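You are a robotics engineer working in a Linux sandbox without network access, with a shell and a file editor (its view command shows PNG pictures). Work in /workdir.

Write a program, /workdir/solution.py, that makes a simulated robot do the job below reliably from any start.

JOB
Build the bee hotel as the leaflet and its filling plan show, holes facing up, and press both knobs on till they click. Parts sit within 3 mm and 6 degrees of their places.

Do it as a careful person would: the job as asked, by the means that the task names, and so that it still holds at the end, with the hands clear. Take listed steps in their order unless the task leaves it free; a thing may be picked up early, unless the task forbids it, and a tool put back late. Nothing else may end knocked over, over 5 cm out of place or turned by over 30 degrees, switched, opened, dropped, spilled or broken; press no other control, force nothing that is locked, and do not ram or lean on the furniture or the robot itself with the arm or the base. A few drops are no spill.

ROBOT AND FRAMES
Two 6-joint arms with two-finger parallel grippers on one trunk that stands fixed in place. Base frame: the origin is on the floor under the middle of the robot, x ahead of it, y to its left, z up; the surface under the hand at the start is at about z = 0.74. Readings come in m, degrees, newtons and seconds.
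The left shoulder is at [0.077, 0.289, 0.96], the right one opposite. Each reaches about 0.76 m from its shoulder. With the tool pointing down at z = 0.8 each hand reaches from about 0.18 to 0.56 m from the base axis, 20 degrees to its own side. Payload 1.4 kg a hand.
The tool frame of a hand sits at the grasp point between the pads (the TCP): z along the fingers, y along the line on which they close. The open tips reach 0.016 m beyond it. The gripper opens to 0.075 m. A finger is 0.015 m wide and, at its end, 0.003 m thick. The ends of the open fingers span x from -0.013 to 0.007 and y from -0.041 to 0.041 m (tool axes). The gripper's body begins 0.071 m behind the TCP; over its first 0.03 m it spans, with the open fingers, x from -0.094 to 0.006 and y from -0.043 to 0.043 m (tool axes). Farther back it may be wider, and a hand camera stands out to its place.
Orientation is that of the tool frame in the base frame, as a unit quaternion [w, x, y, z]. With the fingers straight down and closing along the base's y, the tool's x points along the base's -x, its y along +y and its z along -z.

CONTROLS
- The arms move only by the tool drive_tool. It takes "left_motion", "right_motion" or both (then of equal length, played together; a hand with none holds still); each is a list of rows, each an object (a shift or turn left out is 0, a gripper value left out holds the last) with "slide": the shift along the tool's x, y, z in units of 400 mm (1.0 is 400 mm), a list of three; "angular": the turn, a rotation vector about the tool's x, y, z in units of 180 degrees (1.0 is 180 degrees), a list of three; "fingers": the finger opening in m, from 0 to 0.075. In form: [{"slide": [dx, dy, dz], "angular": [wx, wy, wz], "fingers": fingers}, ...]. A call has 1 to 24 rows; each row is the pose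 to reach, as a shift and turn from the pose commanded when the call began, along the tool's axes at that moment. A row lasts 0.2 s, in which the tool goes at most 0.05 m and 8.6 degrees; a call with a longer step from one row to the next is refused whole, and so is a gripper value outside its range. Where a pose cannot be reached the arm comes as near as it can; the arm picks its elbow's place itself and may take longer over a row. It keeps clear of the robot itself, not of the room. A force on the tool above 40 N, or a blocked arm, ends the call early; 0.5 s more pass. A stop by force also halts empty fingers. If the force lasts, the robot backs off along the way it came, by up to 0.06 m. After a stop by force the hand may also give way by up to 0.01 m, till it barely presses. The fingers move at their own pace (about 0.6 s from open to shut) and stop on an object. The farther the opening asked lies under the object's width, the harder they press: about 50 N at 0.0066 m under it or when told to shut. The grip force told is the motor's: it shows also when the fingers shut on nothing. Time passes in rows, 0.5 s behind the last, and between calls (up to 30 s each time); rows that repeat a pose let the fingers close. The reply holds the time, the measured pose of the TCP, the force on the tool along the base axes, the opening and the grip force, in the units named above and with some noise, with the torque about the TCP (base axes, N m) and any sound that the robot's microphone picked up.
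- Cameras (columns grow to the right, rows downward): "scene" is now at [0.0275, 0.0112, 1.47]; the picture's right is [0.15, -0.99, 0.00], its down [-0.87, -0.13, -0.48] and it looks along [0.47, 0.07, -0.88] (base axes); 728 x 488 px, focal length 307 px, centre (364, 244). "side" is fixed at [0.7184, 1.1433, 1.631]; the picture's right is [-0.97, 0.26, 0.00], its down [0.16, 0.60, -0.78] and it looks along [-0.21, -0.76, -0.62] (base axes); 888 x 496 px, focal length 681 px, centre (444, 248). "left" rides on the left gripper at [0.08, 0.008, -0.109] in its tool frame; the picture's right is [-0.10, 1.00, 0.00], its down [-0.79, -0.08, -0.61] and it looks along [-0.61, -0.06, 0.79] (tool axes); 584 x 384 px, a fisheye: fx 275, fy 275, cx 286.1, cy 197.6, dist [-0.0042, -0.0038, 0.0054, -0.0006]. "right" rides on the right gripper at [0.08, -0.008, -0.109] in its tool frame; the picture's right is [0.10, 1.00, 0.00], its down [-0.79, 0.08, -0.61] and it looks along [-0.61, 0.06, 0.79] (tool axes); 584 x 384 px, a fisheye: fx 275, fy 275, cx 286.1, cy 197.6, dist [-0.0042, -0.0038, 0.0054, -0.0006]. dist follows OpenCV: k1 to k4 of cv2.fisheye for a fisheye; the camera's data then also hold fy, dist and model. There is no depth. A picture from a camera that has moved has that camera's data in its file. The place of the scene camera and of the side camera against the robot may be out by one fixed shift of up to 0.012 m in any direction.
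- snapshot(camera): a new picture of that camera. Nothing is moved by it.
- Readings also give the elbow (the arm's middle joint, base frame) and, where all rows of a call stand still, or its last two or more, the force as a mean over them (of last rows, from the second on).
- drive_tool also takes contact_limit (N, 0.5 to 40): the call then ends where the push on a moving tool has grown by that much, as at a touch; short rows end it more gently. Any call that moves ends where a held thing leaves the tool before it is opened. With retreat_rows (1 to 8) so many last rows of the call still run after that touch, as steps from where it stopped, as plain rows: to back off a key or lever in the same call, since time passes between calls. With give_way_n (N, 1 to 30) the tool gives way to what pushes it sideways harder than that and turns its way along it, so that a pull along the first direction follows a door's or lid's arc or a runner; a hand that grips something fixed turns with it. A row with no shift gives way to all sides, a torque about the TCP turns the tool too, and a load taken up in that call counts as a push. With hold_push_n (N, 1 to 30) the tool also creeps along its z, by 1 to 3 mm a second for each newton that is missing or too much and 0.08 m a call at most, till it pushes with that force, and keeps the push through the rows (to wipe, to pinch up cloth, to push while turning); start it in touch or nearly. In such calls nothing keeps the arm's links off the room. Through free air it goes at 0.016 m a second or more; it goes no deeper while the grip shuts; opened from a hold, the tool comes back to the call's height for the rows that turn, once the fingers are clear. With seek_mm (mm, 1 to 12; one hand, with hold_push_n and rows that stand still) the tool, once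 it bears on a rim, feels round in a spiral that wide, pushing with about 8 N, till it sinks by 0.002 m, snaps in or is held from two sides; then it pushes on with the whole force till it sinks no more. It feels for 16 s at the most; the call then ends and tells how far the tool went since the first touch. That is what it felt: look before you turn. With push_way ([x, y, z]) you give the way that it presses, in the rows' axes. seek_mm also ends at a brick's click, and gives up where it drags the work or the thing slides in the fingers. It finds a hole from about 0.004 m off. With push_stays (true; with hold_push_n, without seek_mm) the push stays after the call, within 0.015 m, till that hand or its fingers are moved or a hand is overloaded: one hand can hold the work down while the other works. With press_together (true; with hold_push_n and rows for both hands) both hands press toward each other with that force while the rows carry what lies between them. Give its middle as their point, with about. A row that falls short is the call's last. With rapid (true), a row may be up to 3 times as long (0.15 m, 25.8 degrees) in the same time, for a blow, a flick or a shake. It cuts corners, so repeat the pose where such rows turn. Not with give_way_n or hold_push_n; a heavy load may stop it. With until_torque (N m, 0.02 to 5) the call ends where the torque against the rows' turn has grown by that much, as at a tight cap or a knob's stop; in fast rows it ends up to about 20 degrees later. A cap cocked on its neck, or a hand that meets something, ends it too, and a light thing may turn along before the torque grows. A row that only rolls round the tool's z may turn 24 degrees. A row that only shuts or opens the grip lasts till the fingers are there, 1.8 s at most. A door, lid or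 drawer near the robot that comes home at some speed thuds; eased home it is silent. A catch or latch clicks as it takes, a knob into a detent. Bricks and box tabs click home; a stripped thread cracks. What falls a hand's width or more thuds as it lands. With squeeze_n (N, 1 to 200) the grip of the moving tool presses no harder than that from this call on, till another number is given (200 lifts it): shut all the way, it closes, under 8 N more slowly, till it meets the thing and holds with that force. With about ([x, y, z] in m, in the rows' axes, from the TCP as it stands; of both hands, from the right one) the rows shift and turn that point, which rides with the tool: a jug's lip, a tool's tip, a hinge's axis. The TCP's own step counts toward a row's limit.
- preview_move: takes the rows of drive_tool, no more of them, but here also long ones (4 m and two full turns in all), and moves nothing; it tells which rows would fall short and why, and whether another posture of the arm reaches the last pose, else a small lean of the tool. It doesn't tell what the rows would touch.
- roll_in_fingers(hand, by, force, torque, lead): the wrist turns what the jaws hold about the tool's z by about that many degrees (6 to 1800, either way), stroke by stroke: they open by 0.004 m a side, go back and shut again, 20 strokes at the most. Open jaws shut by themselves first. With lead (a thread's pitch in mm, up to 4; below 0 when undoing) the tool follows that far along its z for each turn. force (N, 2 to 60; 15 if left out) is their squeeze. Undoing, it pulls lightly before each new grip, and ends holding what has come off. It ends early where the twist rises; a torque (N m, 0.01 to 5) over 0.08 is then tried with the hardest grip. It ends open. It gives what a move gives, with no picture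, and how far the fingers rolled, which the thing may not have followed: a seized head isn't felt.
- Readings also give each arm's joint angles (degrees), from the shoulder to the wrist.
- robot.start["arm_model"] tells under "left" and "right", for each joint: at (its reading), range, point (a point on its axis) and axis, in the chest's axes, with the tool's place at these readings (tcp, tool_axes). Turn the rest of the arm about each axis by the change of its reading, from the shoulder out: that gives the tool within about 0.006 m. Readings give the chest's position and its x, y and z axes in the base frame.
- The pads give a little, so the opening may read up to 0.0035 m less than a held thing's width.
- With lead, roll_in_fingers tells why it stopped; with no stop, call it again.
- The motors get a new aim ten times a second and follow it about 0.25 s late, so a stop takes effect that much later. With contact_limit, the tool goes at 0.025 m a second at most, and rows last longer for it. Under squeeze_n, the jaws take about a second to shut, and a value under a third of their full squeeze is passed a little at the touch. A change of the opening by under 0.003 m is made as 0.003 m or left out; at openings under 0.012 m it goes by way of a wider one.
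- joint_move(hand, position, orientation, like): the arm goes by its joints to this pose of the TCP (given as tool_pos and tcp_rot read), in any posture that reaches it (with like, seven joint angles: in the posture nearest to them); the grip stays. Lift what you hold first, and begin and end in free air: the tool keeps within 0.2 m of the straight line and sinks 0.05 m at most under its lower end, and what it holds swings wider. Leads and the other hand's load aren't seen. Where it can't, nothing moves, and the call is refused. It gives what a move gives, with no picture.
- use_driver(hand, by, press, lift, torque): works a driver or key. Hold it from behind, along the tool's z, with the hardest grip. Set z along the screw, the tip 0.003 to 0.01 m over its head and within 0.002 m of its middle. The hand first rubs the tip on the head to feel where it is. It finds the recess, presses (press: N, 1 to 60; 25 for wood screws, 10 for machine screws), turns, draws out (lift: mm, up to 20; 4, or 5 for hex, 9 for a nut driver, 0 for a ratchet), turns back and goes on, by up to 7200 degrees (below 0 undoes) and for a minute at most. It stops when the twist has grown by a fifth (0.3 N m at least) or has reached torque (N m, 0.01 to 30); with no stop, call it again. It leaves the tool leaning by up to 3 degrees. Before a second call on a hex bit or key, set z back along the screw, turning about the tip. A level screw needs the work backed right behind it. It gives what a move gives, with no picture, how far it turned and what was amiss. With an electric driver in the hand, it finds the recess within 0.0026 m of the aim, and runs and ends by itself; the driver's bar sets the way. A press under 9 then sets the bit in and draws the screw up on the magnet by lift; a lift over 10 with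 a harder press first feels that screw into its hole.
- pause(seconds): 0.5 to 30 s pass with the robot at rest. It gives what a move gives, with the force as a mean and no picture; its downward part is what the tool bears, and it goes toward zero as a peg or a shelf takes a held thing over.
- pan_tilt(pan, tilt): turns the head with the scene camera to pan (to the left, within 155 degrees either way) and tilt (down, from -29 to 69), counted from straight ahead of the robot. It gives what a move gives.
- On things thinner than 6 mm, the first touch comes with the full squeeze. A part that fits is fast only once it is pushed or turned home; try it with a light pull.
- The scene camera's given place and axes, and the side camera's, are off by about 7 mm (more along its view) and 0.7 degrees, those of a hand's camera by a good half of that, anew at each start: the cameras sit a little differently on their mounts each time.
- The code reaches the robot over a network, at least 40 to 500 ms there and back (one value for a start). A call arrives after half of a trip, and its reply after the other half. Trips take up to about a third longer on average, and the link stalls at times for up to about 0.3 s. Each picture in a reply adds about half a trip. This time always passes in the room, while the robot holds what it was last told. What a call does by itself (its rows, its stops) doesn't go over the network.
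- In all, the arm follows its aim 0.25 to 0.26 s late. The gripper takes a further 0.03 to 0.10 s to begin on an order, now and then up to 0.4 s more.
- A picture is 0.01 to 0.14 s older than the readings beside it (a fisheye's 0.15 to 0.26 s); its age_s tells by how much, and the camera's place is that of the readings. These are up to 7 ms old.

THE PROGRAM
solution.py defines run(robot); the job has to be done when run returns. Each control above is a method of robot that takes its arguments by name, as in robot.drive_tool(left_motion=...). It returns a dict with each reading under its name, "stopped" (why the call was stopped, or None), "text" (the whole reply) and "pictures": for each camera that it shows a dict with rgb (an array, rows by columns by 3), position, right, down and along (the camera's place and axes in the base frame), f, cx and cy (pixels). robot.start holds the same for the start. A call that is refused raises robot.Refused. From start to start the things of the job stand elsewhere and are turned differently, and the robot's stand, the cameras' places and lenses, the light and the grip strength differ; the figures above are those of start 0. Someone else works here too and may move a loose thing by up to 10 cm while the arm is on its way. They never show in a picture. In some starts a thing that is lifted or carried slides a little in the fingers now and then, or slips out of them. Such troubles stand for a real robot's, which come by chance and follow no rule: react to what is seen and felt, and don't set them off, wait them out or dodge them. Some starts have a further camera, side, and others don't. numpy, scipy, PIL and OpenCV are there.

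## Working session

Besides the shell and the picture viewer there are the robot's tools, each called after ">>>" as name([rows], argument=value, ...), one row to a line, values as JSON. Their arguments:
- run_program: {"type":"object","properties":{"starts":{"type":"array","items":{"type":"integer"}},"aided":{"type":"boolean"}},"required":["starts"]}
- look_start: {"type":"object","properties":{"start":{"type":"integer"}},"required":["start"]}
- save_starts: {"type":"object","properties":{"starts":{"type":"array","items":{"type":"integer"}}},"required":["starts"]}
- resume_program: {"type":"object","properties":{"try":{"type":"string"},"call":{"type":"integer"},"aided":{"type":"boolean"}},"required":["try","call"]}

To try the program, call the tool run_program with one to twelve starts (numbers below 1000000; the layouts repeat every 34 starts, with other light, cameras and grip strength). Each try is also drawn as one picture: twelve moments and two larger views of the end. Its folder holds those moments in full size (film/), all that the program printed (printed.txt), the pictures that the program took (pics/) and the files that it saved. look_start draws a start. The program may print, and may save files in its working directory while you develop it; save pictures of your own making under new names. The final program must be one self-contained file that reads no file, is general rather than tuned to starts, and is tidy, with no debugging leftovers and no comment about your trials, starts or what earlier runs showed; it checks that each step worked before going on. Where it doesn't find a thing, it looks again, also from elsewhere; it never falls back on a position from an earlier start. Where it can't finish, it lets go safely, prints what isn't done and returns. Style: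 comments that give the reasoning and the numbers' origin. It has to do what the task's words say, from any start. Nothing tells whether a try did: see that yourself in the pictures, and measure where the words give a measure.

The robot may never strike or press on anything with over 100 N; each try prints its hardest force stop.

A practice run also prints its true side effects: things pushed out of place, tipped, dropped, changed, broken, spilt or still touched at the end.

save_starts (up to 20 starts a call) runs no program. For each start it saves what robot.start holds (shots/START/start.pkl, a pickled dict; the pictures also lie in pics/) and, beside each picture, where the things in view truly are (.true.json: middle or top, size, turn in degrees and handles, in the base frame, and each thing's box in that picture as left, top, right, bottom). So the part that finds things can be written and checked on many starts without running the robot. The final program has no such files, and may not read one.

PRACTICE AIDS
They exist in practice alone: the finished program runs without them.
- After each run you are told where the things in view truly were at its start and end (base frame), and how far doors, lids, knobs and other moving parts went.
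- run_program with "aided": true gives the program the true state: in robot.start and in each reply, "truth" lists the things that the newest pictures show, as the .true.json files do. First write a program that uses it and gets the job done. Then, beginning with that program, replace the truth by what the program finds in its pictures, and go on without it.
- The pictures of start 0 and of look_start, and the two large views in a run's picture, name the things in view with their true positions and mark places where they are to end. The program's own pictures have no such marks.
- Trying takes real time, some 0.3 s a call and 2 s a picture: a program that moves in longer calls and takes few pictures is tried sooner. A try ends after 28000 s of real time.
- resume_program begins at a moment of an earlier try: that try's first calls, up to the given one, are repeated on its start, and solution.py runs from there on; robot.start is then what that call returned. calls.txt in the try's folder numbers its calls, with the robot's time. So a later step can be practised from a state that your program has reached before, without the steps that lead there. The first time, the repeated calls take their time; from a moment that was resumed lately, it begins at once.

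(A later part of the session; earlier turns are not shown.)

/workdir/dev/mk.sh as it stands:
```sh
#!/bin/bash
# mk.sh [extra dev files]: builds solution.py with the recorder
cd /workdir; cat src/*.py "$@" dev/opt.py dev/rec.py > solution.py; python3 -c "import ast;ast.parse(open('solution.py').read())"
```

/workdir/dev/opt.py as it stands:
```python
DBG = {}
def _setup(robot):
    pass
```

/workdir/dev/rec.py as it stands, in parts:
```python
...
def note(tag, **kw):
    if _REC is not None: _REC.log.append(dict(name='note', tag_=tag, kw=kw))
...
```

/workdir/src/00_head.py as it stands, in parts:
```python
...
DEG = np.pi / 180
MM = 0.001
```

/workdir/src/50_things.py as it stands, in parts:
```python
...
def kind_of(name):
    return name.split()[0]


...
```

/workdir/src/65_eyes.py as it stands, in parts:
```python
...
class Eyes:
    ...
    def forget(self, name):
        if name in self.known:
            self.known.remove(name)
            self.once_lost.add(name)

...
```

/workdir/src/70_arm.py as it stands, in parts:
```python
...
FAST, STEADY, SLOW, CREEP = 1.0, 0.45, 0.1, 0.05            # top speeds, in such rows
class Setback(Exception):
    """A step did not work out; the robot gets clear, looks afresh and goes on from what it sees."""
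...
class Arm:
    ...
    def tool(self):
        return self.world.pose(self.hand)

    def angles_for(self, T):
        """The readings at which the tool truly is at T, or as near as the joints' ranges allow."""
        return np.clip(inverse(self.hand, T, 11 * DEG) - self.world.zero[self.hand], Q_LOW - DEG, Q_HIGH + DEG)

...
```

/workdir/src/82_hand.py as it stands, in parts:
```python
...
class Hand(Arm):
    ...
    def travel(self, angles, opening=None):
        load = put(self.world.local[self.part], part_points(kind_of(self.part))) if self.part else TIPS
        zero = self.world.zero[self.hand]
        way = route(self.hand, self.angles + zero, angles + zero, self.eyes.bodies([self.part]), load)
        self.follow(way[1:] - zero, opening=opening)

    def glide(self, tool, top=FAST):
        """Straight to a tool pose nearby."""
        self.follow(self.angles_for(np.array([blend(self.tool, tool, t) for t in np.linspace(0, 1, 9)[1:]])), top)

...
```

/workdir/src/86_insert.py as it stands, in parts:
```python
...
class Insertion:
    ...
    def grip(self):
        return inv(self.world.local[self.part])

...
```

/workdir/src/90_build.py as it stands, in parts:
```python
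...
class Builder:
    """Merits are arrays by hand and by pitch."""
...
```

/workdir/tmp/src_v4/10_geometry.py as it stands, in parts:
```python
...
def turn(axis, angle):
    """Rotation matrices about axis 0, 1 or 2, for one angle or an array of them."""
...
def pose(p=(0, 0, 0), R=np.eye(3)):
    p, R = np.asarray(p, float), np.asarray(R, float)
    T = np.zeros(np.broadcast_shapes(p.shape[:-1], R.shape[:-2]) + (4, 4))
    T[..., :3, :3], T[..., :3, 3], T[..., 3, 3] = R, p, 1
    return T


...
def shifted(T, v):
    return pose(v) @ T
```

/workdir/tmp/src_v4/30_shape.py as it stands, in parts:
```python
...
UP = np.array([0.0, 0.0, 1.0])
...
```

```bash
cd /workdir && cat src/82_hand.py src/86_insert.py
```

```text
# ---------------------------------------------------------------------------------------------
# A hand: an arm with its camera and the map.  Only one hand is over the table at a time.
# ---------------------------------------------------------------------------------------------

PARK = np.array([100, -10, 5, -10, 0, 0]) * DEG             # swung out to the side, off the table


def sliding(grip, drop, swivel):
    """The doubt of a held part, which its weight may draw down between the pads, or swivel there.
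    The camera sees the pads edge on, and could not tell a shift along them from these two."""
    level = unit(np.cross(grip[:3, 1], UP))
    pads = adjoint(pose(put(grip, PAD), np.c_[level, np.cross(UP, level), UP]))
    return pads @ spread((0.6, 0.6, drop), (0.4, swivel, 0.4)) @ pads.T


class Hand(Arm):
    def __init__(self, robot, hand, eyes):
        super().__init__(robot, hand, eyes.world)
        self.eyes, eyes.arms[hand] = eyes, self
        self.gripped, self.gripped_width = None, 0.0        # the held part's pose and width when the fingers shut

    @property
    def part(self):
        return next(iter(self.eyes.held_by(self.hand)), None)

    # -- Moves in free air

    def travel(self, angles, opening=None):
        load = put(self.world.local[self.part], part_points(kind_of(self.part))) if self.part else TIPS
        zero = self.world.zero[self.hand]
        way = route(self.hand, self.angles + zero, angles + zero, self.eyes.bodies([self.part]), load)
        self.follow(way[1:] - zero, opening=opening)

    def glide(self, tool, top=FAST):
        """Straight to a tool pose nearby."""
        self.follow(self.angles_for(np.array([blend(self.tool, tool, t) for t in np.linspace(0, 1, 9)[1:]])), top)

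    def bottom(self):
        return lowest(self.part, self.world.pose(self.part)) if self.part else put(self.tool, TIPS)[:, 2].min()

    def rise(self):
        self.follow(self.angles_for((way_up(self.tool, self.bottom()) if self.part else way_out(self.tool))[1:]), STEADY)

    def park(self):
        parked = PARK * [SIDE[self.hand], 1, 1, 1, 1, 1]
        if abs(self.angles - parked).max() > 5 * DEG:
            self.travel(parked)

    def face(self, point):
        """Holds the camera high, toward a point on the table."""
        way = (point - arm_base(self.hand)) * [1, 1, 0]
        at = arm_base(self.hand) + unit(way) * np.clip(np.linalg.norm(way) - 0.08, 0.23, 0.45)
        pitch = np.interp(np.linalg.norm(way), (0.2, 0.36, 0.54, 0.7), (-8, 20, 20, 40)) * DEG
        self.travel(self.angles_for(pose(at, tool_turned(np.arctan2(way[1], way[0]), pitch))), 0.075)

    def calibrate(self):
        """One look at its own fingers and at the house takes out most of an arm's errors."""
        self.face(self.world.pose("house")[:3, 3])
        view = self.eyes.picture(self.hand)
        self.eyes.measure_fingers(view, self.hand)
        if not self.eyes.measure(view, "house"):
            raise Setback(f"the {self.hand} hand does not see the house")
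        self.eyes.measure_around(view)

    # -- Rating grips

    def joint_room(self, tools):
        return slack(inverse(self.hand, tools) - self.world.zero[self.hand]) / DEG

    def free_room(self, tools, opening, bodies):
        """In millimetres.  The robot keeps clear of itself by its readings, errors and all."""
        as_read = forward(self.hand, self.angles_for(tools))
        return np.minimum(hand_clearance(bodies, tools, opening),
                          hand_clearance([(KEPT_CLEAR, np.eye(4))], as_read, opening)) / MM

    def rate(self, name, place, grips, width, gap, straight):
        """The worst margin, in millimetres of room or degrees of joint range, that each grip has at a
        place: on the empty hand's way, and on the loaded one's, which must begin with a straight rise."""
        tools, bodies, kind = place @ grips, self.eyes.bodies([name]), kind_of(name)
        margins = np.minimum(self.joint_room(tools), self.joint_room(shifted(tools, UP * straight)))
        tips = clearance([*bodies, (SHAPES[kind], place)], put(tools, fingertips(width + 2 * gap)))
        margins = np.minimum(margins, 5 * tips / MM)
        some = margins > 0
        if some.any():
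            empty = forward(self.hand, nearest_angles(self.hand, way_out(tools[some])))
            loaded = forward(self.hand, nearest_angles(self.hand, way_up(tools[some], lowest(name, place))))
            room = np.minimum(self.free_room(empty, width + 2 * gap, bodies), self.free_room(loaded, width, bodies))
            parts = loaded @ inv(grips[some])[:, None]
            risen = parts[..., 2, 3] > place[2, 3] + straight + 10 * MM
            room = np.where(risen, np.minimum(room, clearance(bodies, put(parts, part_points(kind))) / MM + 4), room)
            margins[some] = np.minimum(margins[some], room.min(-1))
        return margins

    def taking(self, name, place, grips, width):
        """Margins with the wide gap and, if need be, with the narrow one, which is then a margin itself."""
        margins = [self.rate(name, place, grips, width, WIDE_GAP, 25 * MM)]
        if margins[0].max() < NARROW_GAP / MM:
            margins.append(np.minimum(self.rate(name, place, grips, width, NARROW_GAP, 25 * MM), NARROW_GAP / MM))
        return np.array(margins)

    # -- Taking and letting go

    def sight(self, part):
        view = self.eyes.picture(self.hand)
        if self.world.parent[part] == "rack":
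            self.eyes.measure(view, "rack", on_table("rack", 8, 4))
        if not self.eyes.measure(view, part, on_table(part, 10, 20 if is_small(part) else 5, self.world.pose(part))):
            self.eyes.forget(part)
            raise Setback(f"{part} is not where it was")
        if part in self.eyes.once_lost and not self.eyes.check_ends(view, part):
            raise Setback(f"{part} has its holes at the other end")
        self.eyes.measure_around(view)

    def grasp(self, part, grips, pitch):
        margins = self.taking(part, self.world.pose(part), grips.poses[pitch], grips.width)
        narrow, yaw = np.unravel_index(margins.argmax(), margins.shape)
        gap, grip, width = NARROW_GAP if narrow else WIDE_GAP, grips.poses[pitch, yaw], grips.width
        if narrow: note("approach", n=narrow, margin=margins.max())  #dbg

        def target():
            return self.world.pose(part) @ grip

        self.travel(self.angles_for(way_out(target())[-1]), width + 2 * gap)
        self.sight(part)
        self.glide(backed_off(target(), 36 * MM))
        self.sight(part)
        self.glide(target(), SLOW)
        if np.linalg.norm(self.tool[:3, 3] - target()[:3, 3]) > 8 * MM:        # thrice the usual miss
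            raise Setback(f"something keeps the hand from {part}")
        self.grip(0)
        note("grip", part=part, width=self.width / MM, off=off(inv(target()) @ self.tool))  #dbg
        if abs(self.width - width) > 5 * MM:
            self.eyes.forget(part)
            self.grip(min(max(self.width, width) + 2 * gap, 0.075))
            raise Setback(f"the fingers missed {part}")
        # The pads have centred the part and squared it up; along them it stays as it was met.
        missed = motion_of(self.world.between(self.hand, part)[0] @ grip) * [1, 0, 1, 0, 1, 0]
        self.gripped, self.gripped_width, self.weight = motion(missed) @ inv(grip), width, GRIPPING[kind_of(part)][2]
        self.world.add(part, self.hand, self.gripped, spread(1, 1))

    def measure_held(self, view):
        """Starts from the pose at the grip each time: like pictures have like errors, which would add up."""
        mount = self.world.local[view.camera]
        screens = [(gripper_shape(round(self.width, 3))[0], inv(mount), 0.0)]
        fit, loose = (Fit(view, SHAPES[kind_of(self.part)], inv(mount) @ self.gripped,
                          sliding(inv(self.gripped), *doubt), screens) for doubt in ((4, 1), (9, 7)))
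        if loose.match > fit.match + 0.08:
            fit = loose
        note_fit(self.eyes, view, self.part, fit, 0); note("held", part=self.part, loose=fit is loose, off=off(inv(self.gripped) @ mount @ fit.pose))  #dbg
        if fit.match > GOOD_MATCH:
            self.world.add(self.part, self.hand, mount @ fit.pose, spread(1, 1))

    def has_slid(self):
        """Whether the part hangs by under half of its grip, and would swivel at a touch."""
        return (inv(self.gripped) @ self.world.local[self.part])[2, 3] < -11 * MM

    def check_grip(self):
        """Strikes a part from the map if the fingers have shut where it was."""
        if self.part and self.width < self.gripped_width - 5 * MM:
            self.eyes.forget(self.part)
            self.weight = 0.0
        return self.part is not None

    def let_go(self, holder, T, doubt):
        self.world.add(self.part, holder, T, doubt)
        self.weight = 0.0
        self.grip(self.width + 2 * LEAVE_GAP + 1.5 * MM)    # the pads spring back by that much
        self.rise()


# ---------------------------------------------------------------------------------------------
# Putting a part in.  The gaps, 0.7 to 1.2 mm a side, are no wider than the arm's errors, so a
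# part goes in leaning: its lowest corner dips well inside the opening, is swept into the
# opening's corner, and the part is stood up as it sinks.  The arm's springs take up the rest.
# ---------------------------------------------------------------------------------------------

# For each kind: the leading corner, and keys of the way in.  A key is the corner's shift from its
# place (x, y, and z from where it meets the rim; mm), the lean toward x and y, and the yaw.
# The sweeps overshoot by 4 to 6 mm, which presses with about 1 N; the house slides at 3 N.
STRAIGHT_IN = (0, 0), [(0, 0, 5, 0, 0, 0), (0, 0, -5, 0, 0, 0)]
CORNER_FIRST = [(-3.7, -3.7, 5, 7, 7, 0), (-3.7, -3.7, -5, 7, 7, 0), (4, 4, -8, 7, 7, 0), (3, 3, -13, 4, 4, 0),
                (1, 1, -20, 0, 0, 0)]
ENTRIES = {
    # One end finds its groove; the other is lowered over the middle of its own, and swung home.
    "long": ((86, 6), [(-3.8, -3.3, 5, 4.5, 22, 0), (-3.8, -3.3, -3.5, 4.5, 22, 0), (2, -1.5, -4.5, 4.5, 22, 0),
                       (3, 7, -7, 4.5, 22, 0.8), (7, 7, -8, 4.5, 22, 1.6), (7, 6, -8, -0.3, 22, 1.6),
                       (7, 7, -9, -0.6, 22, -0.7), (4, 5, -13, 0, 10, -0.2), (0, 0, -20, 0, 0, 0)]),
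    # One end slides down the wall, which leads the notches over the long dividers one by one.
    "short": ((80, 0), [(-3, 0, 5, 5, 0, 0), (-3, 0, -3, 5, 0, 0), (5, 0, -5, 5, 0, 0), (4, 0, -18, 5, 0, 0),
                        (1, 0, -22, 0, 0, 0)]),
    "block": ((22, 22), CORNER_FIRST), "clay": ((22, 22), CORNER_FIRST),
    "log": ((15.6, 15.6), CORNER_FIRST), "reeds": ((15.2, 15.2), CORNER_FIRST),
    "guard": STRAIGHT_IN, "knob": STRAIGHT_IN,              # the pegs' rounded tops lead them
}
PRESSES = (4, 8, 12, 15, 19, 24, 30)                        # newtons; push fits take up to 30


class Seat:
    """A place for a part: a level frame on a holder (None is the table), how far over that the part
    first meets anything, and how it is to lie there."""

    def __init__(self, kind, T, entry=0.0, holder="house", lie=np.eye(4)):
        self.kind, self.pose, self.entry, self.holder, self.lie, self.filled = kind, T, entry, holder, lie, False

    def margins(self, hand, name, grips, width):
        place = hand.world.pose(self.holder) @ self.pose @ self.lie
        return hand.rate(name, place, grips, width, LEAVE_GAP, self.entry + 8 * MM)


class Insertion:
    """Brings the part in a hand's fingers into a seat and lets it go there."""

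    def __init__(self, hand, seat):
        self.hand, self.seat, self.part = hand, seat, hand.part
        self.eyes, self.world = hand.eyes, hand.world
        self.corner, self.keys = ENTRIES[seat.kind] if seat.holder else STRAIGHT_IN
        self.spin, self.sides, self.key = np.eye(4), (1, 1), np.zeros(6)

    def place(self):
        return self.world.pose(self.seat.holder) @ self.seat.pose

    def grip(self):
        return inv(self.world.local[self.part])

    def tools(self, keys):
        """Tool poses for keys, mirrored so that the corner on the chosen sides leads."""
        sx, sy = self.sides
        keys = np.asarray(keys, float) * [sx, sy, 1, sx, sy, sx * sy]
        corner = np.r_[np.multiply(self.corner, self.sides), 0] * MM
        x, y, yaw = np.moveaxis(keys[..., 3:] * DEG, -1, 0)
        part = pose(corner + keys[..., :3] * MM + UP * self.seat.entry, turn(2, yaw) @ turn(1, x) @ turn(0, -y))
        return self.place() @ part @ pose(-corner) @ self.spin @ self.grip()

    def room(self, sides):
        self.sides, bodies = sides, self.eyes.bodies([self.part])
        tools = self.tools(self.keys)
        return min(self.hand.joint_room(tools).min(), self.hand.free_room(tools, self.hand.width, bodies).min())

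    def height(self):
        """Of the part over the rim, in millimetres."""
        note("at", part=self.part, off=off(inv(self.place()) @ self.world.pose(self.part) @ inv(self.spin)), force=self.hand.reply[self.hand.hand + "_wrist_force"])  #dbg
        return ((self.world.pose(self.part) @ inv(self.spin))[2, 3] - self.place()[2, 3] - self.seat.entry) / MM

    def look(self):
        """Measures the part in the fingers and the house in one picture.  False if the house has moved."""
        view = self.eyes.picture(self.hand.hand)
        self.hand.measure_held(view)
        if self.seat.holder and self.hand.has_slid():
            raise Setback(f"{self.part} has slid in the fingers")
        if not self.seat.holder or self.eyes.measure(view, "house", on_table("house", 8, 4)):
            return True
        self.eyes.find(view, Colours(view, self.world.pose(view.camera)), "house", ["house"])
        return False

    def lead_through(self, keys, top):
        keys = np.vstack([self.key, keys])
        steps = np.vstack([np.linspace(a, b, 6)[1:] for a, b in zip(keys, keys[1:])])
        self.hand.follow(self.hand.angles_for(self.tools(steps)), top, touching=True)
        self.key = keys[-1]

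    def hover(self, attempt):
        """Goes to the first key.  Each attempt leads with another corner, as far as there is room."""
        turns = symmetries(self.part)
        margins = self.seat.margins(self.hand, self.part, turns @ self.grip(), self.hand.gripped_width)
        if margins.max() < -2 and self.seat.holder:
            raise Setback(f"this grip on {self.part} does not suit its place")
        self.spin = self.seat.lie @ turns[margins.argmax()]
        seated = self.place() @ self.spin @ self.grip()
        self.hand.travel(self.hand.angles_for(way_up(seated, self.place()[2, 3])[-1]))
        if not self.look():
            return False
        rooms = {sides: self.room(sides) for sides in itertools.product((1, -1), repeat=2)}
        fitting = [sides for sides in sorted(rooms, key=rooms.get, reverse=True)
                   if rooms[sides] >= min(3, max(rooms.values()))]
        self.sides, self.key = fitting[attempt % len(fitting)], np.array(self.keys[0])
        note("hover", sides=self.sides, room=rooms[self.sides])  #dbg
        self.hand.glide(shifted(self.tools(self.key), 10 * MM * UP), STEADY)
        if not self.look():
            return False
        # What the arm lacks after this slow descent it would also lack in the next.
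        self.hand.glide(self.tools(self.key), SLOW)
        self.hand.trim = self.hand.goal - self.hand.angles
        note("trim", trim=self.hand.trim / DEG * 10)  #dbg
        return True

    def jiggle(self, height, radius):
        """Two circles with a little twist, leaning on whatever is in the way with under 2 N."""
        note("wiggle")  #dbg
        angle = np.linspace(0, 4 * np.pi, 17)
        size = radius * np.minimum(1, np.minimum(angle, angle[::-1]))
        self.lead_through(np.c_[size * np.cos(angle), size * np.sin(angle), np.full(17, height - 4.5),
                                np.zeros((17, 2)), 0.2 * size * np.sin(1.5 * angle)], SLOW)

    def enter(self):
        """True once the part is down; a knob need only be over its peg, since it is pressed later."""
        floor = -self.seat.entry / MM
        down = -2.5 if self.seat.kind == "knob" else floor + 2.5
        self.height()  #dbg
        self.lead_through(self.keys[1:], CREEP)
        radii = [4.5, 7]
        while (height := self.height()) > down and self.seat.holder:
            if height < self.key[2] + 3:                    # it has followed so far
                self.lead_through([[0, 0, max(height - 20, floor - 4), 0, 0, 0]], SLOW)
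            elif height < min(floor + 7, -12):              # nothing is there to stop it but the floor
                break
            elif radii:
                self.jiggle(height, radii.pop(0))
            else:
                return False
        return True

    def press_home(self):
        """Presses harder and harder till the click is heard."""
        self.hand.sounds = ""
        try:
            self.lead_through([[0, 0, -self.seat.entry / MM, 0, 0, 0]], CREEP)
            for push in PRESSES:
                if "snap" not in self.hand.sounds:
                    self.hand.press(push)
                    self.height()  #dbg
            self.hand.press(0)
        except Setback:                                     # a hard push may end as "blocked"
            if not self.hand.check_grip():
                raise
        return "snap" in self.hand.sounds

    def release(self):
        """Lets go, and checks from above that the part sits within the task's 3 mm and 6 degrees."""
        seat, seated = self.seat, self.seat.pose @ self.spin
        self.hand.let_go(seat.holder, seated, spread(1, 1) if seat.holder else on_table(self.part, 2, 2, seated))
        view = self.eyes.picture(self.hand.hand)
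        if seat.holder:
            self.eyes.measure(view, "house", on_table("house", 8, 4))
        if self.eyes.measure(view, self.part, spread((2, 2, 10), 3)):
            self.eyes.before = None
        error = motion_of(inv(seated) @ self.world.local[self.part])
        note("placed", part=self.part, off=off(motion(error)))  #dbg
        return np.linalg.norm(error[:3]) < 3.5 * MM and np.linalg.norm(error[3:]) < 6 * DEG

    def carry_out(self):
        for attempt in range(4):
            entered = self.hover(attempt) and self.enter()
            self.world.loosen("house", spread((1, 1, 0), (0, 0, 0.5)))
            if entered:
                break
            note("retry")  #dbg
            self.hand.rise()
        else:
            raise Setback(f"{self.part} does not go in")
        clicked = self.seat.kind != "knob" or not self.seat.holder or self.press_home()
        self.seat.filled = self.release() and clicked
        if self.seat.holder and not self.seat.filled:
            self.world.hang(self.part, None)                # it counts as loose, and is taken up again
            raise Setback(f"{self.part} is not seated")
```

```bash
cd /workdir && cat src/90_build.py dev/x_drop.py dev/ed.py dev/show.py dev/stat.py dev/fits.py
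```

```text
# ---------------------------------------------------------------------------------------------
# The job.
# ---------------------------------------------------------------------------------------------

# The filling plan: its first row lies under the roof, its first column at the house's +y side.
FILLING_PLAN = [["log", "reeds", "block"], ["reeds", "log", "reeds"], ["block", "clay", "block"]]
ACROSS = turn(2, 90 * DEG)
ENOUGH_MERIT = 3                                # of a grip: twice the error of a slow move
MOST_SETBACKS = 7                               # in one step of the leaflet


def leaflet_steps():
    def cells(*kinds):
        return [Seat(kind, pose([(1 - row) * CELL_PITCH, (1 - column) * CELL_PITCH, FLOOR]), RIM - FLOOR)
                for row, line_of_kinds in enumerate(FILLING_PLAN)
                for column, kind in enumerate(line_of_kinds) if kind in kinds]
    return {
        "long dividers": [Seat("long", pose([s * CELL_PITCH / 2, 0, FLOOR], ACROSS), RIM - FLOOR) for s in (1, -1)],
        "short dividers": [Seat("short", pose([0, s * CELL_PITCH / 2, FLOOR]), RIM - FLOOR) for s in (1, -1)],
        "clay and drilled blocks": cells("clay", "block"), "logs": cells("log"), "reed bundles": cells("reeds"),
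        "bird guard": [Seat("guard", pose([0, 0, POST_TOP], ACROSS), PEG_TOP - POST_TOP)],
        "knobs": [Seat("knob", pose([0, s * PEG_OUT, KNOB_SEAT]), PEG_TOP - KNOB_SEAT) for s in (1, -1)],
    }


class Builder:
    """Merits are arrays by hand and by pitch."""

    def __init__(self, robot):
        self.robot, self.world = robot, Map()
        self.eyes = Eyes(robot, self.world)
        self.hands = [Hand(robot, hand, self.eyes) for hand in SIDE]
        self.uncalibrated = list(self.hands)
        self.steps, self.rack_drawn = leaflet_steps(), False
        self.tried = collections.defaultdict(int)           # how often each grip was chosen for each part

    # -- Looking

    def look_for(self, names):
        """Looks from the head, and for what has fallen or is hidden from there, from the hands."""
        scene = self.eyes.survey("scene")

        def missing():
            return [name for name in names if name not in self.eyes.known]

        looks = [(self.hands[int(point[1] < 0)], point) for name in missing() if name in self.eyes.once_lost
                 for point in self.eyes.places_to_search(name, scene)]
        looks += [(hand, np.array([0.42, y * SIDE[hand.hand], TABLE])) for hand in self.hands for y in (0.55, 0.25, -0.05)]
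        for hand, points in itertools.groupby(looks, key=lambda look: look[0]):
            for _, point in points:
                if missing():
                    hand.face(point)
                    close = self.eyes.survey(hand.hand)
                    for name in self.eyes.once_lost.intersection(missing()):
                        self.eyes.find_fallen(name, scene, close)
            hand.park()
        if "house" not in self.eyes.known:
            raise Setback("the house is not in sight")

    # -- Choosing

    def merits(self, grips, margins):
        """The worth of each pitch at its best yaw.  More than 14 mm or degrees of margin is no better."""
        return np.array([np.minimum(margins(hand), 14).max(-1) + grips.liking for hand in self.hands])

    def take_merits(self, part, grips, place=None):
        """Where the part is now, a grip that was tried before counts for less."""
        if place is None:
            return self.take_merits(part, grips, self.world.pose(part)) - 2 * self.tried[part, grips]
        return self.merits(grips, lambda hand: hand.taking(part, place, grips.poses, grips.width).max(0))

    def leave_merits(self, seat):
        grips = upright_grips(seat.kind)
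        merits = self.merits(grips, lambda hand: seat.margins(hand, seat.kind, grips.poses, grips.width))
        # Beyond a pitch of 28 degrees a knob's 17 N bend the wrist till the arm counts as blocked.
        return merits - (seat.kind == "knob") * np.maximum(PITCHES / DEG - 28, 0)

    def choose(self, seats):
        """Shares the loose parts out among the seats; gives the best pair and its merits at both ends."""
        kinds = [seat.kind for seat in seats]
        parts = [name for name in self.eyes.known if kind_of(name) in kinds and self.world.parent[name] != "house"]
        if not parts:
            raise Setback("no part for this step is in sight")
        # One that is stuck in the house comes out first, and then one that has fallen.
        parts = ([part for part in parts if np.linalg.norm(self.world.between("house", part)[0][:2, 3]) < 0.12]
                 or [part for part in parts if not is_upright(self.world.pose(part))] or parts)
        takes = {part: self.take_merits(part, upright_grips(kind_of(part))) for part in parts}
        leaves = {seat: self.leave_merits(seat) for seat in seats}
        worth = {(part, seat): joint_merit(takes[part], leaves[seat]).max()
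                 for part in parts for seat in seats if kind_of(part) == seat.kind}
        sharings = [[pair for pair in zip(parts, order) if pair in worth] for order in itertools.permutations(seats)]
        pairs = max(sharings, key=lambda pairs: sum(100 + max(worth[pair], -10) for pair in pairs))
        part, seat = max(pairs, key=worth.get)
        return part, seat, takes[part], leaves[seat]

    def free_spots(self, part, hand, lie):
        """Seats on the table, best first: with room round them, well in reach, and near the house."""
        kind, base = kind_of(part), arm_base(hand.hand)
        yaws = np.arange(4 // min(SYMMETRY[kind], 4) if is_upright(lie) else 4) * 90 * DEG
        spots = facing_away(patch(np.arange(270, 560, 35), np.arange(-560, 561, 35), [TABLE / MM]), base)
        spots = (spots[:, None] @ pose(R=turn(2, yaws))).reshape(-1, 4, 4)
        footprint = np.vstack([put(lie, part_points(kind)), [0, 0, 0]]) * [1, 1, 0]
        room = np.min([clearance(self.eyes.bodies([part, "robot"]), put(spots, footprint + UP * z * MM)) for z in (3, 31)], 0)
        detour = (abs(np.linalg.norm((spots[:, :3, 3] - base)[:, :2], axis=1) - 0.42)
                  + 0.3 * np.linalg.norm(spots[:, :3, 3] - self.world.pose("house")[:3, 3], axis=1))
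        best = np.argsort(detour + 20 * (30 * MM - room))[:30 * len(yaws)]
        return [Seat(kind, T, holder=None, lie=lie) for T in spots[best]]

    def stopover(self, part, grips, lie, takes, *later):
        """A spot that suits the first grip, and a second one for a later place; and the merits there."""
        best = (np.inf, None, None)
        for spot in self.free_spots(part, self.hands[takes.max(1).argmax()], lie):
            there = self.take_merits(part, grips, spot.pose @ lie)
            loss = max(min(merits.max(), 10) - np.minimum(merits, there).max() for merits in (takes, *later))
            if loss < best[0]:
                best = loss, spot, there
            if loss < 1:
                break
        return best[1:]

    # -- Doing

    def draw_rack(self):
        """A board may stand too near the robot's deck for the fingers.  The rack is then drawn out by
        another board, once and by 30 mm at most: things may end 50 mm from where they stood."""
        merits = {board: self.take_merits(board, upright_grips(kind_of(board))) for board in self.eyes.held_by("rack")}
        board = max(merits, key=lambda board: merits[board].max())
        side, pitch = np.unravel_index(merits[board].argmax(), merits[board].shape)
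        hand, slot, rack = self.hands[side], self.world.local[board], self.world.pose("rack")
        pulls = np.arange(30, 0, -4)[:, None] * MM * rack[:3, 1] * np.sign(rack[0, 1])
        bulk = put(pose(pulls) @ rack, patch(np.linspace(-86, 86, 13), np.linspace(-85, 85, 13), [10]))
        pull = pulls[np.argmax(np.minimum(clearance(self.eyes.bodies(["robot", "rack", *merits]), bulk), 3 * MM))]
        note("draw", part=board, pull=pull / MM)  #dbg
        hand.grasp(board, upright_grips(kind_of(board)), pitch)
        self.rack_drawn = True
        wanted = hand.angles_for(shifted(hand.tool, pull))
        for _ in range(3):                                  # the arm yields by 20 mm before the rack's 4 N do
            hand.follow([hand.goal + wanted - hand.angles], SLOW, touching=True)
        drawn = self.world.pose(board)[:3, 3] - put(self.world.pose("rack"), slot[:3, 3])
        self.world.add("rack", None, shifted(self.world.pose("rack"), drawn * [1, 1, 0]), on_table("rack", 4, 2))
        hand.glide(hand.tool, SLOW)                         # takes the strain off before the fingers open
        hand.let_go("rack", slot, SLOT_PLAY)

    def carry(self, part, grips, seat, takes, leaves):
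        merits = joint_merit(takes, leaves)
        side, pitch = np.unravel_index(merits.argmax(), merits.shape)
        note("choose", part=part, hand=side, pitch=(PITCHES if len(grips.poses) == 9 else np.tile(TURNING_PITCHES, 2))[pitch] / DEG, i=pitch, n=len(grips.poses), take=takes[side, pitch], leave=leaves[side, pitch], to=seat.holder or seat.pose[:2, 3] / MM, lie=seat.lie[2, 2])  #dbg
        self.tried[part, grips] += merits == merits.max()
        self.hands[side].grasp(part, grips, pitch)
        self.hands[side].rise()
        Insertion(self.hands[side], seat).carry_out()

    def turn_over(self, part, grips, takes):
        """Stands a fallen part up on a free spot or, if no grip allows that, lays it there more handily."""
        upright, lying, _ = lies_of(part)
        spot, there = self.stopover(part, grips, upright, takes)
        if np.minimum(takes, there).max() < min(1, takes.max() - 2):
            spot, there = self.stopover(part, grips, lying, takes, there)
        self.carry(part, grips, spot, takes, there)

    def move_one(self, seats):
        """Brings a part to its seat or, if no one grip serves at both ends, to a stopover."""
        part, seat, takes, leaves = self.choose(seats)
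        if takes.max() < ENOUGH_MERIT and self.world.parent[part] == "rack" and not self.rack_drawn:
            return self.draw_rack()
        if takes.max() < ENOUGH_MERIT and seat.kind in TURNING and not is_upright(self.world.pose(part)):
            turning = self.take_merits(part, turning_grips(seat.kind))
            if turning.max() > takes.max():
                return self.turn_over(part, turning_grips(seat.kind), turning)
        grips, direct = upright_grips(seat.kind), np.minimum(takes, leaves).max()
        if direct < min(ENOUGH_MERIT, takes.max() - 2, leaves.max() - 2):
            spot, there = self.stopover(part, grips, np.eye(4), takes, leaves)
            if min(np.minimum(merits, there).max() for merits in (takes, leaves)) > direct + 1:
                seat, leaves = spot, there
        self.carry(part, grips, seat, takes, leaves)

    def clear_hands(self):
        """Lifts the hands, sets what a setback has left in one of them on a free spot, and parks."""
        for hand in self.hands:
            hand.check_grip()
            if hand.bottom() < SAFE_HEIGHT - 10 * MM:
                hand.rise()
            if hand.part:
                grips = symmetries(hand.part) @ inv(self.world.local[hand.part])
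                spots = [spot for lie in lies_of(hand.part)[:2] for spot in self.free_spots(hand.part, hand, lie)]
                Insertion(hand, max(spots, key=lambda spot: min(
                    spot.margins(hand, hand.part, grips, hand.gripped_width).max(), 8))).carry_out()
            hand.park()
            hand.synchronise()                              # a stop of either arm resets the aims of both

    def advance(self, seats):
        """One more turn of looking and doing."""
        self.clear_hands()
        if self.uncalibrated:
            self.robot.pan_tilt(pan=0, tilt=60)             # this takes in the whole table
            self.look_for(KIT)
            while self.uncalibrated:
                self.uncalibrated[0].calibrate()
                self.uncalibrated.pop(0).park()
        self.look_for([name for name in KIT if kind_of(name) in (seat.kind for seat in seats)])
        self.move_one(seats)

    def build(self):
        for title, seats in self.steps.items():
            setbacks = 0
            while not all(seat.filled for seat in seats):
                try:
                    self.advance([seat for seat in seats if not seat.filled])
                except Setback as setback:
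                    print(f"{title}: {setback}")
                    note("SETBACK", text=str(setback))  #dbg
                    setbacks += 1
                    if setbacks == MOST_SETBACKS:
                        return
            if DBG.get("until") == title: return  #dbg


def run(robot):
    builder = Builder(robot)
    builder.build()
    for _ in range(3):
        try:
            builder.clear_hands()
            break
        except Setback as setback:
            print(setback)
    undone = [title for title, seats in builder.steps.items() if not all(seat.filled for seat in seats)]
    print("Not done: " + ", ".join(undone) if undone else "The bee hotel is built and both knobs have clicked.")


def run(robot):
    b = Builder(robot); rng = np.random.default_rng(int(robot.start["left_tool_pos"][0] * 1e4))
    b.clear_hands(); robot.pan_tilt(pan=0, tilt=60); b.look_for(KIT)
    while b.uncalibrated:
        b.uncalibrated[0].calibrate(); b.uncalibrated.pop(0).park()
    names = list(rng.permutation([n for n in KIT[4:] if n in b.eyes.known]))[:10]
    for part in names:
        try:
            b.clear_hands()
            m = b.take_merits(part, b.world.pose(part)); c = np.unravel_index(m.argmax(), m.shape); hand = b.hands[c[0]]
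            if m.max() < 4: continue
            b.eyes.picture("scene")
            at = b.world.pose(part)[:3, 3]
            hand.grasp(part, c[1]); hand.rise()
            mode = rng.choice(["low", "low", "way", "house"])
            house = b.world.pose("house")[:3, 3]
            t = dict(low=0, way=rng.uniform(0.1, 0.6), house=rng.uniform(0.8, 1))[mode]
            T = shifted(hand.tool, (house - at) * [t, t, 0] - UP * (0.06 if mode == "low" else 0))
            T = T @ pose(R=turn(0, rng.normal() * 12 * DEG) @ turn(1, rng.normal() * 12 * DEG))
            if mode == "low": hand.glide(T)
            else: hand.travel(hand.angles_for(T))
            note("drop", part=part, mode=mode, at=b.world.pose(part)[:3, 3] / MM)
            near = b.world.pose(part)[:3, 3]
            hand.grip(0.06 if kind_of(part) not in ("long", "short", "guard") else 0.03)
            b.eyes.forget(part); hand.weight = 0
            b.clear_hands()
            rep = robot.snapshot(camera="scene"); note_state(b.eyes)
            key = dict(block="drilled block", log="log", reeds="reed", clay="clay").get(kind_of(part), kind_of(part))
            tr = rep["truth"]; tr = tr["things"] if isinstance(tr, dict) else tr
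            same = [x for x in tr if key in x["name"]]
            if not same: note("gone", part=part); continue
            x = min(same, key=lambda x: np.linalg.norm(np.subtract(x["centre"], near)[:2]))
            note("fell", part=part, centre=np.array(x["centre"]) / MM, tilt=x.get("tilt"), yaw=x.get("yaw"), pic=_REC.npic)
            if x.get("tilt", 0) > 20 or x["foot_top_z"][0] > 0.75:
                hand.face(np.array(x["centre"])); b.eyes.picture(hand.hand)
        except Setback as e:
            note("SETBACK", text=str(e))
    b.clear_hands()
import os
os.chdir('/workdir')
def sub(f,a,b,c=1):
    f=[x for x in os.listdir('src') if x.startswith(str(f))][0];f='src/'+f
    s=open(f).read(); assert a in s,(f,a); open(f,'w').write(s.replace(a,b,c))
def between(f,a,b,new):
    f=[x for x in os.listdir('src') if x.startswith(str(f))][0];f='src/'+f
    s=open(f).read(); i=s.index(a); j=s.index(b,i) if b else len(s); open(f,'w').write(s[:i]+new+s[j:])
# show.py RUN START [from] [to] [tags]: the notes of a try
import sys,pickle,glob,numpy as np
np.set_printoptions(precision=1,suppress=True,linewidth=200)
def fmt(v):
    if isinstance(v,float): return f'{v:.1f}'
    if isinstance(v,(np.ndarray,list)) and np.ndim(v)==1: return '['+' '.join(f'{x:.1f}' for x in v)+']'
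    return str(v)
def lines(n,s,skip=()):
    L=pickle.load(open(glob.glob(f'/workdir/runs/{n:03d}_start{s}')[0]+'/log.pkl','rb'));call=0;out=[];pic=None
    for e in L[1:]:
        if e['name']!='note':
            call+=1
            if 'refused' in e: out.append(f"{call} REFUSED {e['refused'][:200]}")
            elif e['rep'].get('heard'): out.append(f"{call} HEARD {e['rep']['heard']}")
            continue
        k=e['kw']
        if e['tag_'] in skip or e['tag_'] in ('state','EXC'): continue
        if e['tag_']=='fit':
            t=f"{k['name'].replace(' ','')}:{k['match']:.2f}"+('*' if k['lw'] else '')
            if pic==k['pic'] and out: out[-1]+=' '+t
            else: out.append(f"{call} p{k['pic']}{k['_cam'][0]} {t}")
            pic=k['pic']
        else: pic=None;out.append(f"{call} {e['tag_']} "+' '.join(fmt(v) if a in('part','off','text') else f'{a}={fmt(v)}' for a,v in k.items() if a[0]!='_'))
    return out
if __name__=='__main__':
    a=sys.argv;lo=int(a[3]) if len(a)>3 else 0;hi=int(a[4]) if len(a)>4 else 10**6
    for l in lines(int(a[1]),a[2],a[5].split(',') if len(a)>5 else ()):
        if lo<=int(l.split()[0])<=hi: print(l)
# stat.py RUN : per start, per part: wiggles (w), stuck attempts, setbacks
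import sys,pickle,glob,numpy as np
for d in sorted(glob.glob(f'/workdir/runs/{int(sys.argv[1]):03d}_start*'),key=lambda d:int(d.split('start')[1])):
    try: L=pickle.load(open(d+'/log.pkl','rb'))
    except Exception: print(d,'no log');continue
    out=[]
    for e in L:
        if e['name']!='note': continue
        k=e['kw'];t=e['tag_']
        if t=='choose': out.append(' '+k['part'][:2]+k['part'][-1])
        elif t=='wiggle': out.append('w')
        elif t=='retry': out.append('R')
        elif t=='SETBACK': out.append('['+k['text'][:38]+']')
        elif t=='EXC': out.append(' EXC '+k['text'].strip().splitlines()[-1][:80])
    T=[e['rep']['time'] for e in L if 'rep' in e and 'time' in e['rep']]
    print(d.split('start')[1],f'{T[-1]:.0f}s',''.join(out))
# fits.py RUN START "[pics]" cols scale : pictures with their fits -> tmp/a.png
exec(open('/workdir/dev/lib.py').read())
a=sys.argv;L=logof(int(a[1]),a[2]);F=sorted((f for f in glob.glob(rundir(int(a[1]),a[2])+'/pics/*.png') if not os.path.basename(f).startswith('000')),key=lambda f:int(os.path.basename(f).split('_')[0]))
ims=[];sc=float(a[5]) if len(a)>5 else 1;raw=len(a)>6
for p in eval(a[3]):
    im=cv2.imread(F[p-1]);im=np.clip(255*(im/255)**.75,0,255).astype(np.uint8);im=cv2.resize(im,None,fx=sc,fy=sc,interpolation=cv2.INTER_CUBIC);t=str(p)
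    for e in L:
        if e['name']=='note' and e['tag_']=='fit' and e['kw']['pic']==p and e['kw']['_on'] is not None and not raw:
            k=e['kw'];t+=f" {k['name'][:3]}{k['match']}"
            for (x,y),on in zip((k['_px']+.5)*sc,k['_on']): cv2.circle(im,(int(x),int(y)),1,(0,255,0) if on else (0,0,255),-1)
    if 'scene' not in F[p-1]: im=im[::-1,::-1].copy()
    cv2.putText(im,t,(2,16),0,.5,(0,255,255),1);ims.append(im)
mont(ims,int(a[4]),'/workdir/tmp/a.png')
```

```bash
cd /workdir && cat > dev/x_drop.py <<'EOF'


# development only: drops parts on purpose, and lets the normal program recover
_rng = None
_old_rise, _old_travel, _old_init = Hand.rise, Hand.travel, Builder.__init__
_drops = collections.Counter()
def _init(self, robot):
    global _rng
    _rng = np.random.default_rng(int(robot.start["left_tool_pos"][0] * 1e4))
    _old_init(self, robot)
Builder.__init__ = _init
def _drop(hand, mode):
    part = hand.part
    note("DROP", part=part, mode=mode, at=hand.world.pose(part)[:3, 3] / MM)
    _drops[part] += 1
    hand.grip(min(hand.width + 0.02, 0.075)); hand.eyes.forget(part); hand.weight = 0
    raise Setback("dropped on purpose " + part)
def _rise(self):
    if self.part and not _drops[self.part] and not getattr(self, "_fresh", None) is self.gripped:
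        self._fresh = self.gripped
        p = DBG.get("p", {}).get(kind_of(self.part), 0.4)
        u = _rng.uniform()
        if u < p * 0.8:
            T = shifted(self.tool, UP * _rng.uniform(0.03, 0.1))
            self.glide(T, STEADY)
            T = T @ pose(R=turn(0, _rng.normal() * 10 * DEG) @ turn(1, _rng.normal() * 10 * DEG))
            self.glide(T, STEADY)
            _drop(self, "low")
        elif u < p:
            _old_rise(self)
            at, house = self.tool[:3, 3], self.world.pose("house")[:3, 3]
            t = _rng.uniform(0.1, 0.6)
            self.travel(self.angles_for(shifted(self.tool, (house - at) * [t, t, 0])))
            _drop(self, "way")
    _old_rise(self)
Hand.rise = _rise
EOF
dev/mk.sh && cp -r src tmp/src_v5 && echo ok
```

```text
ok
```

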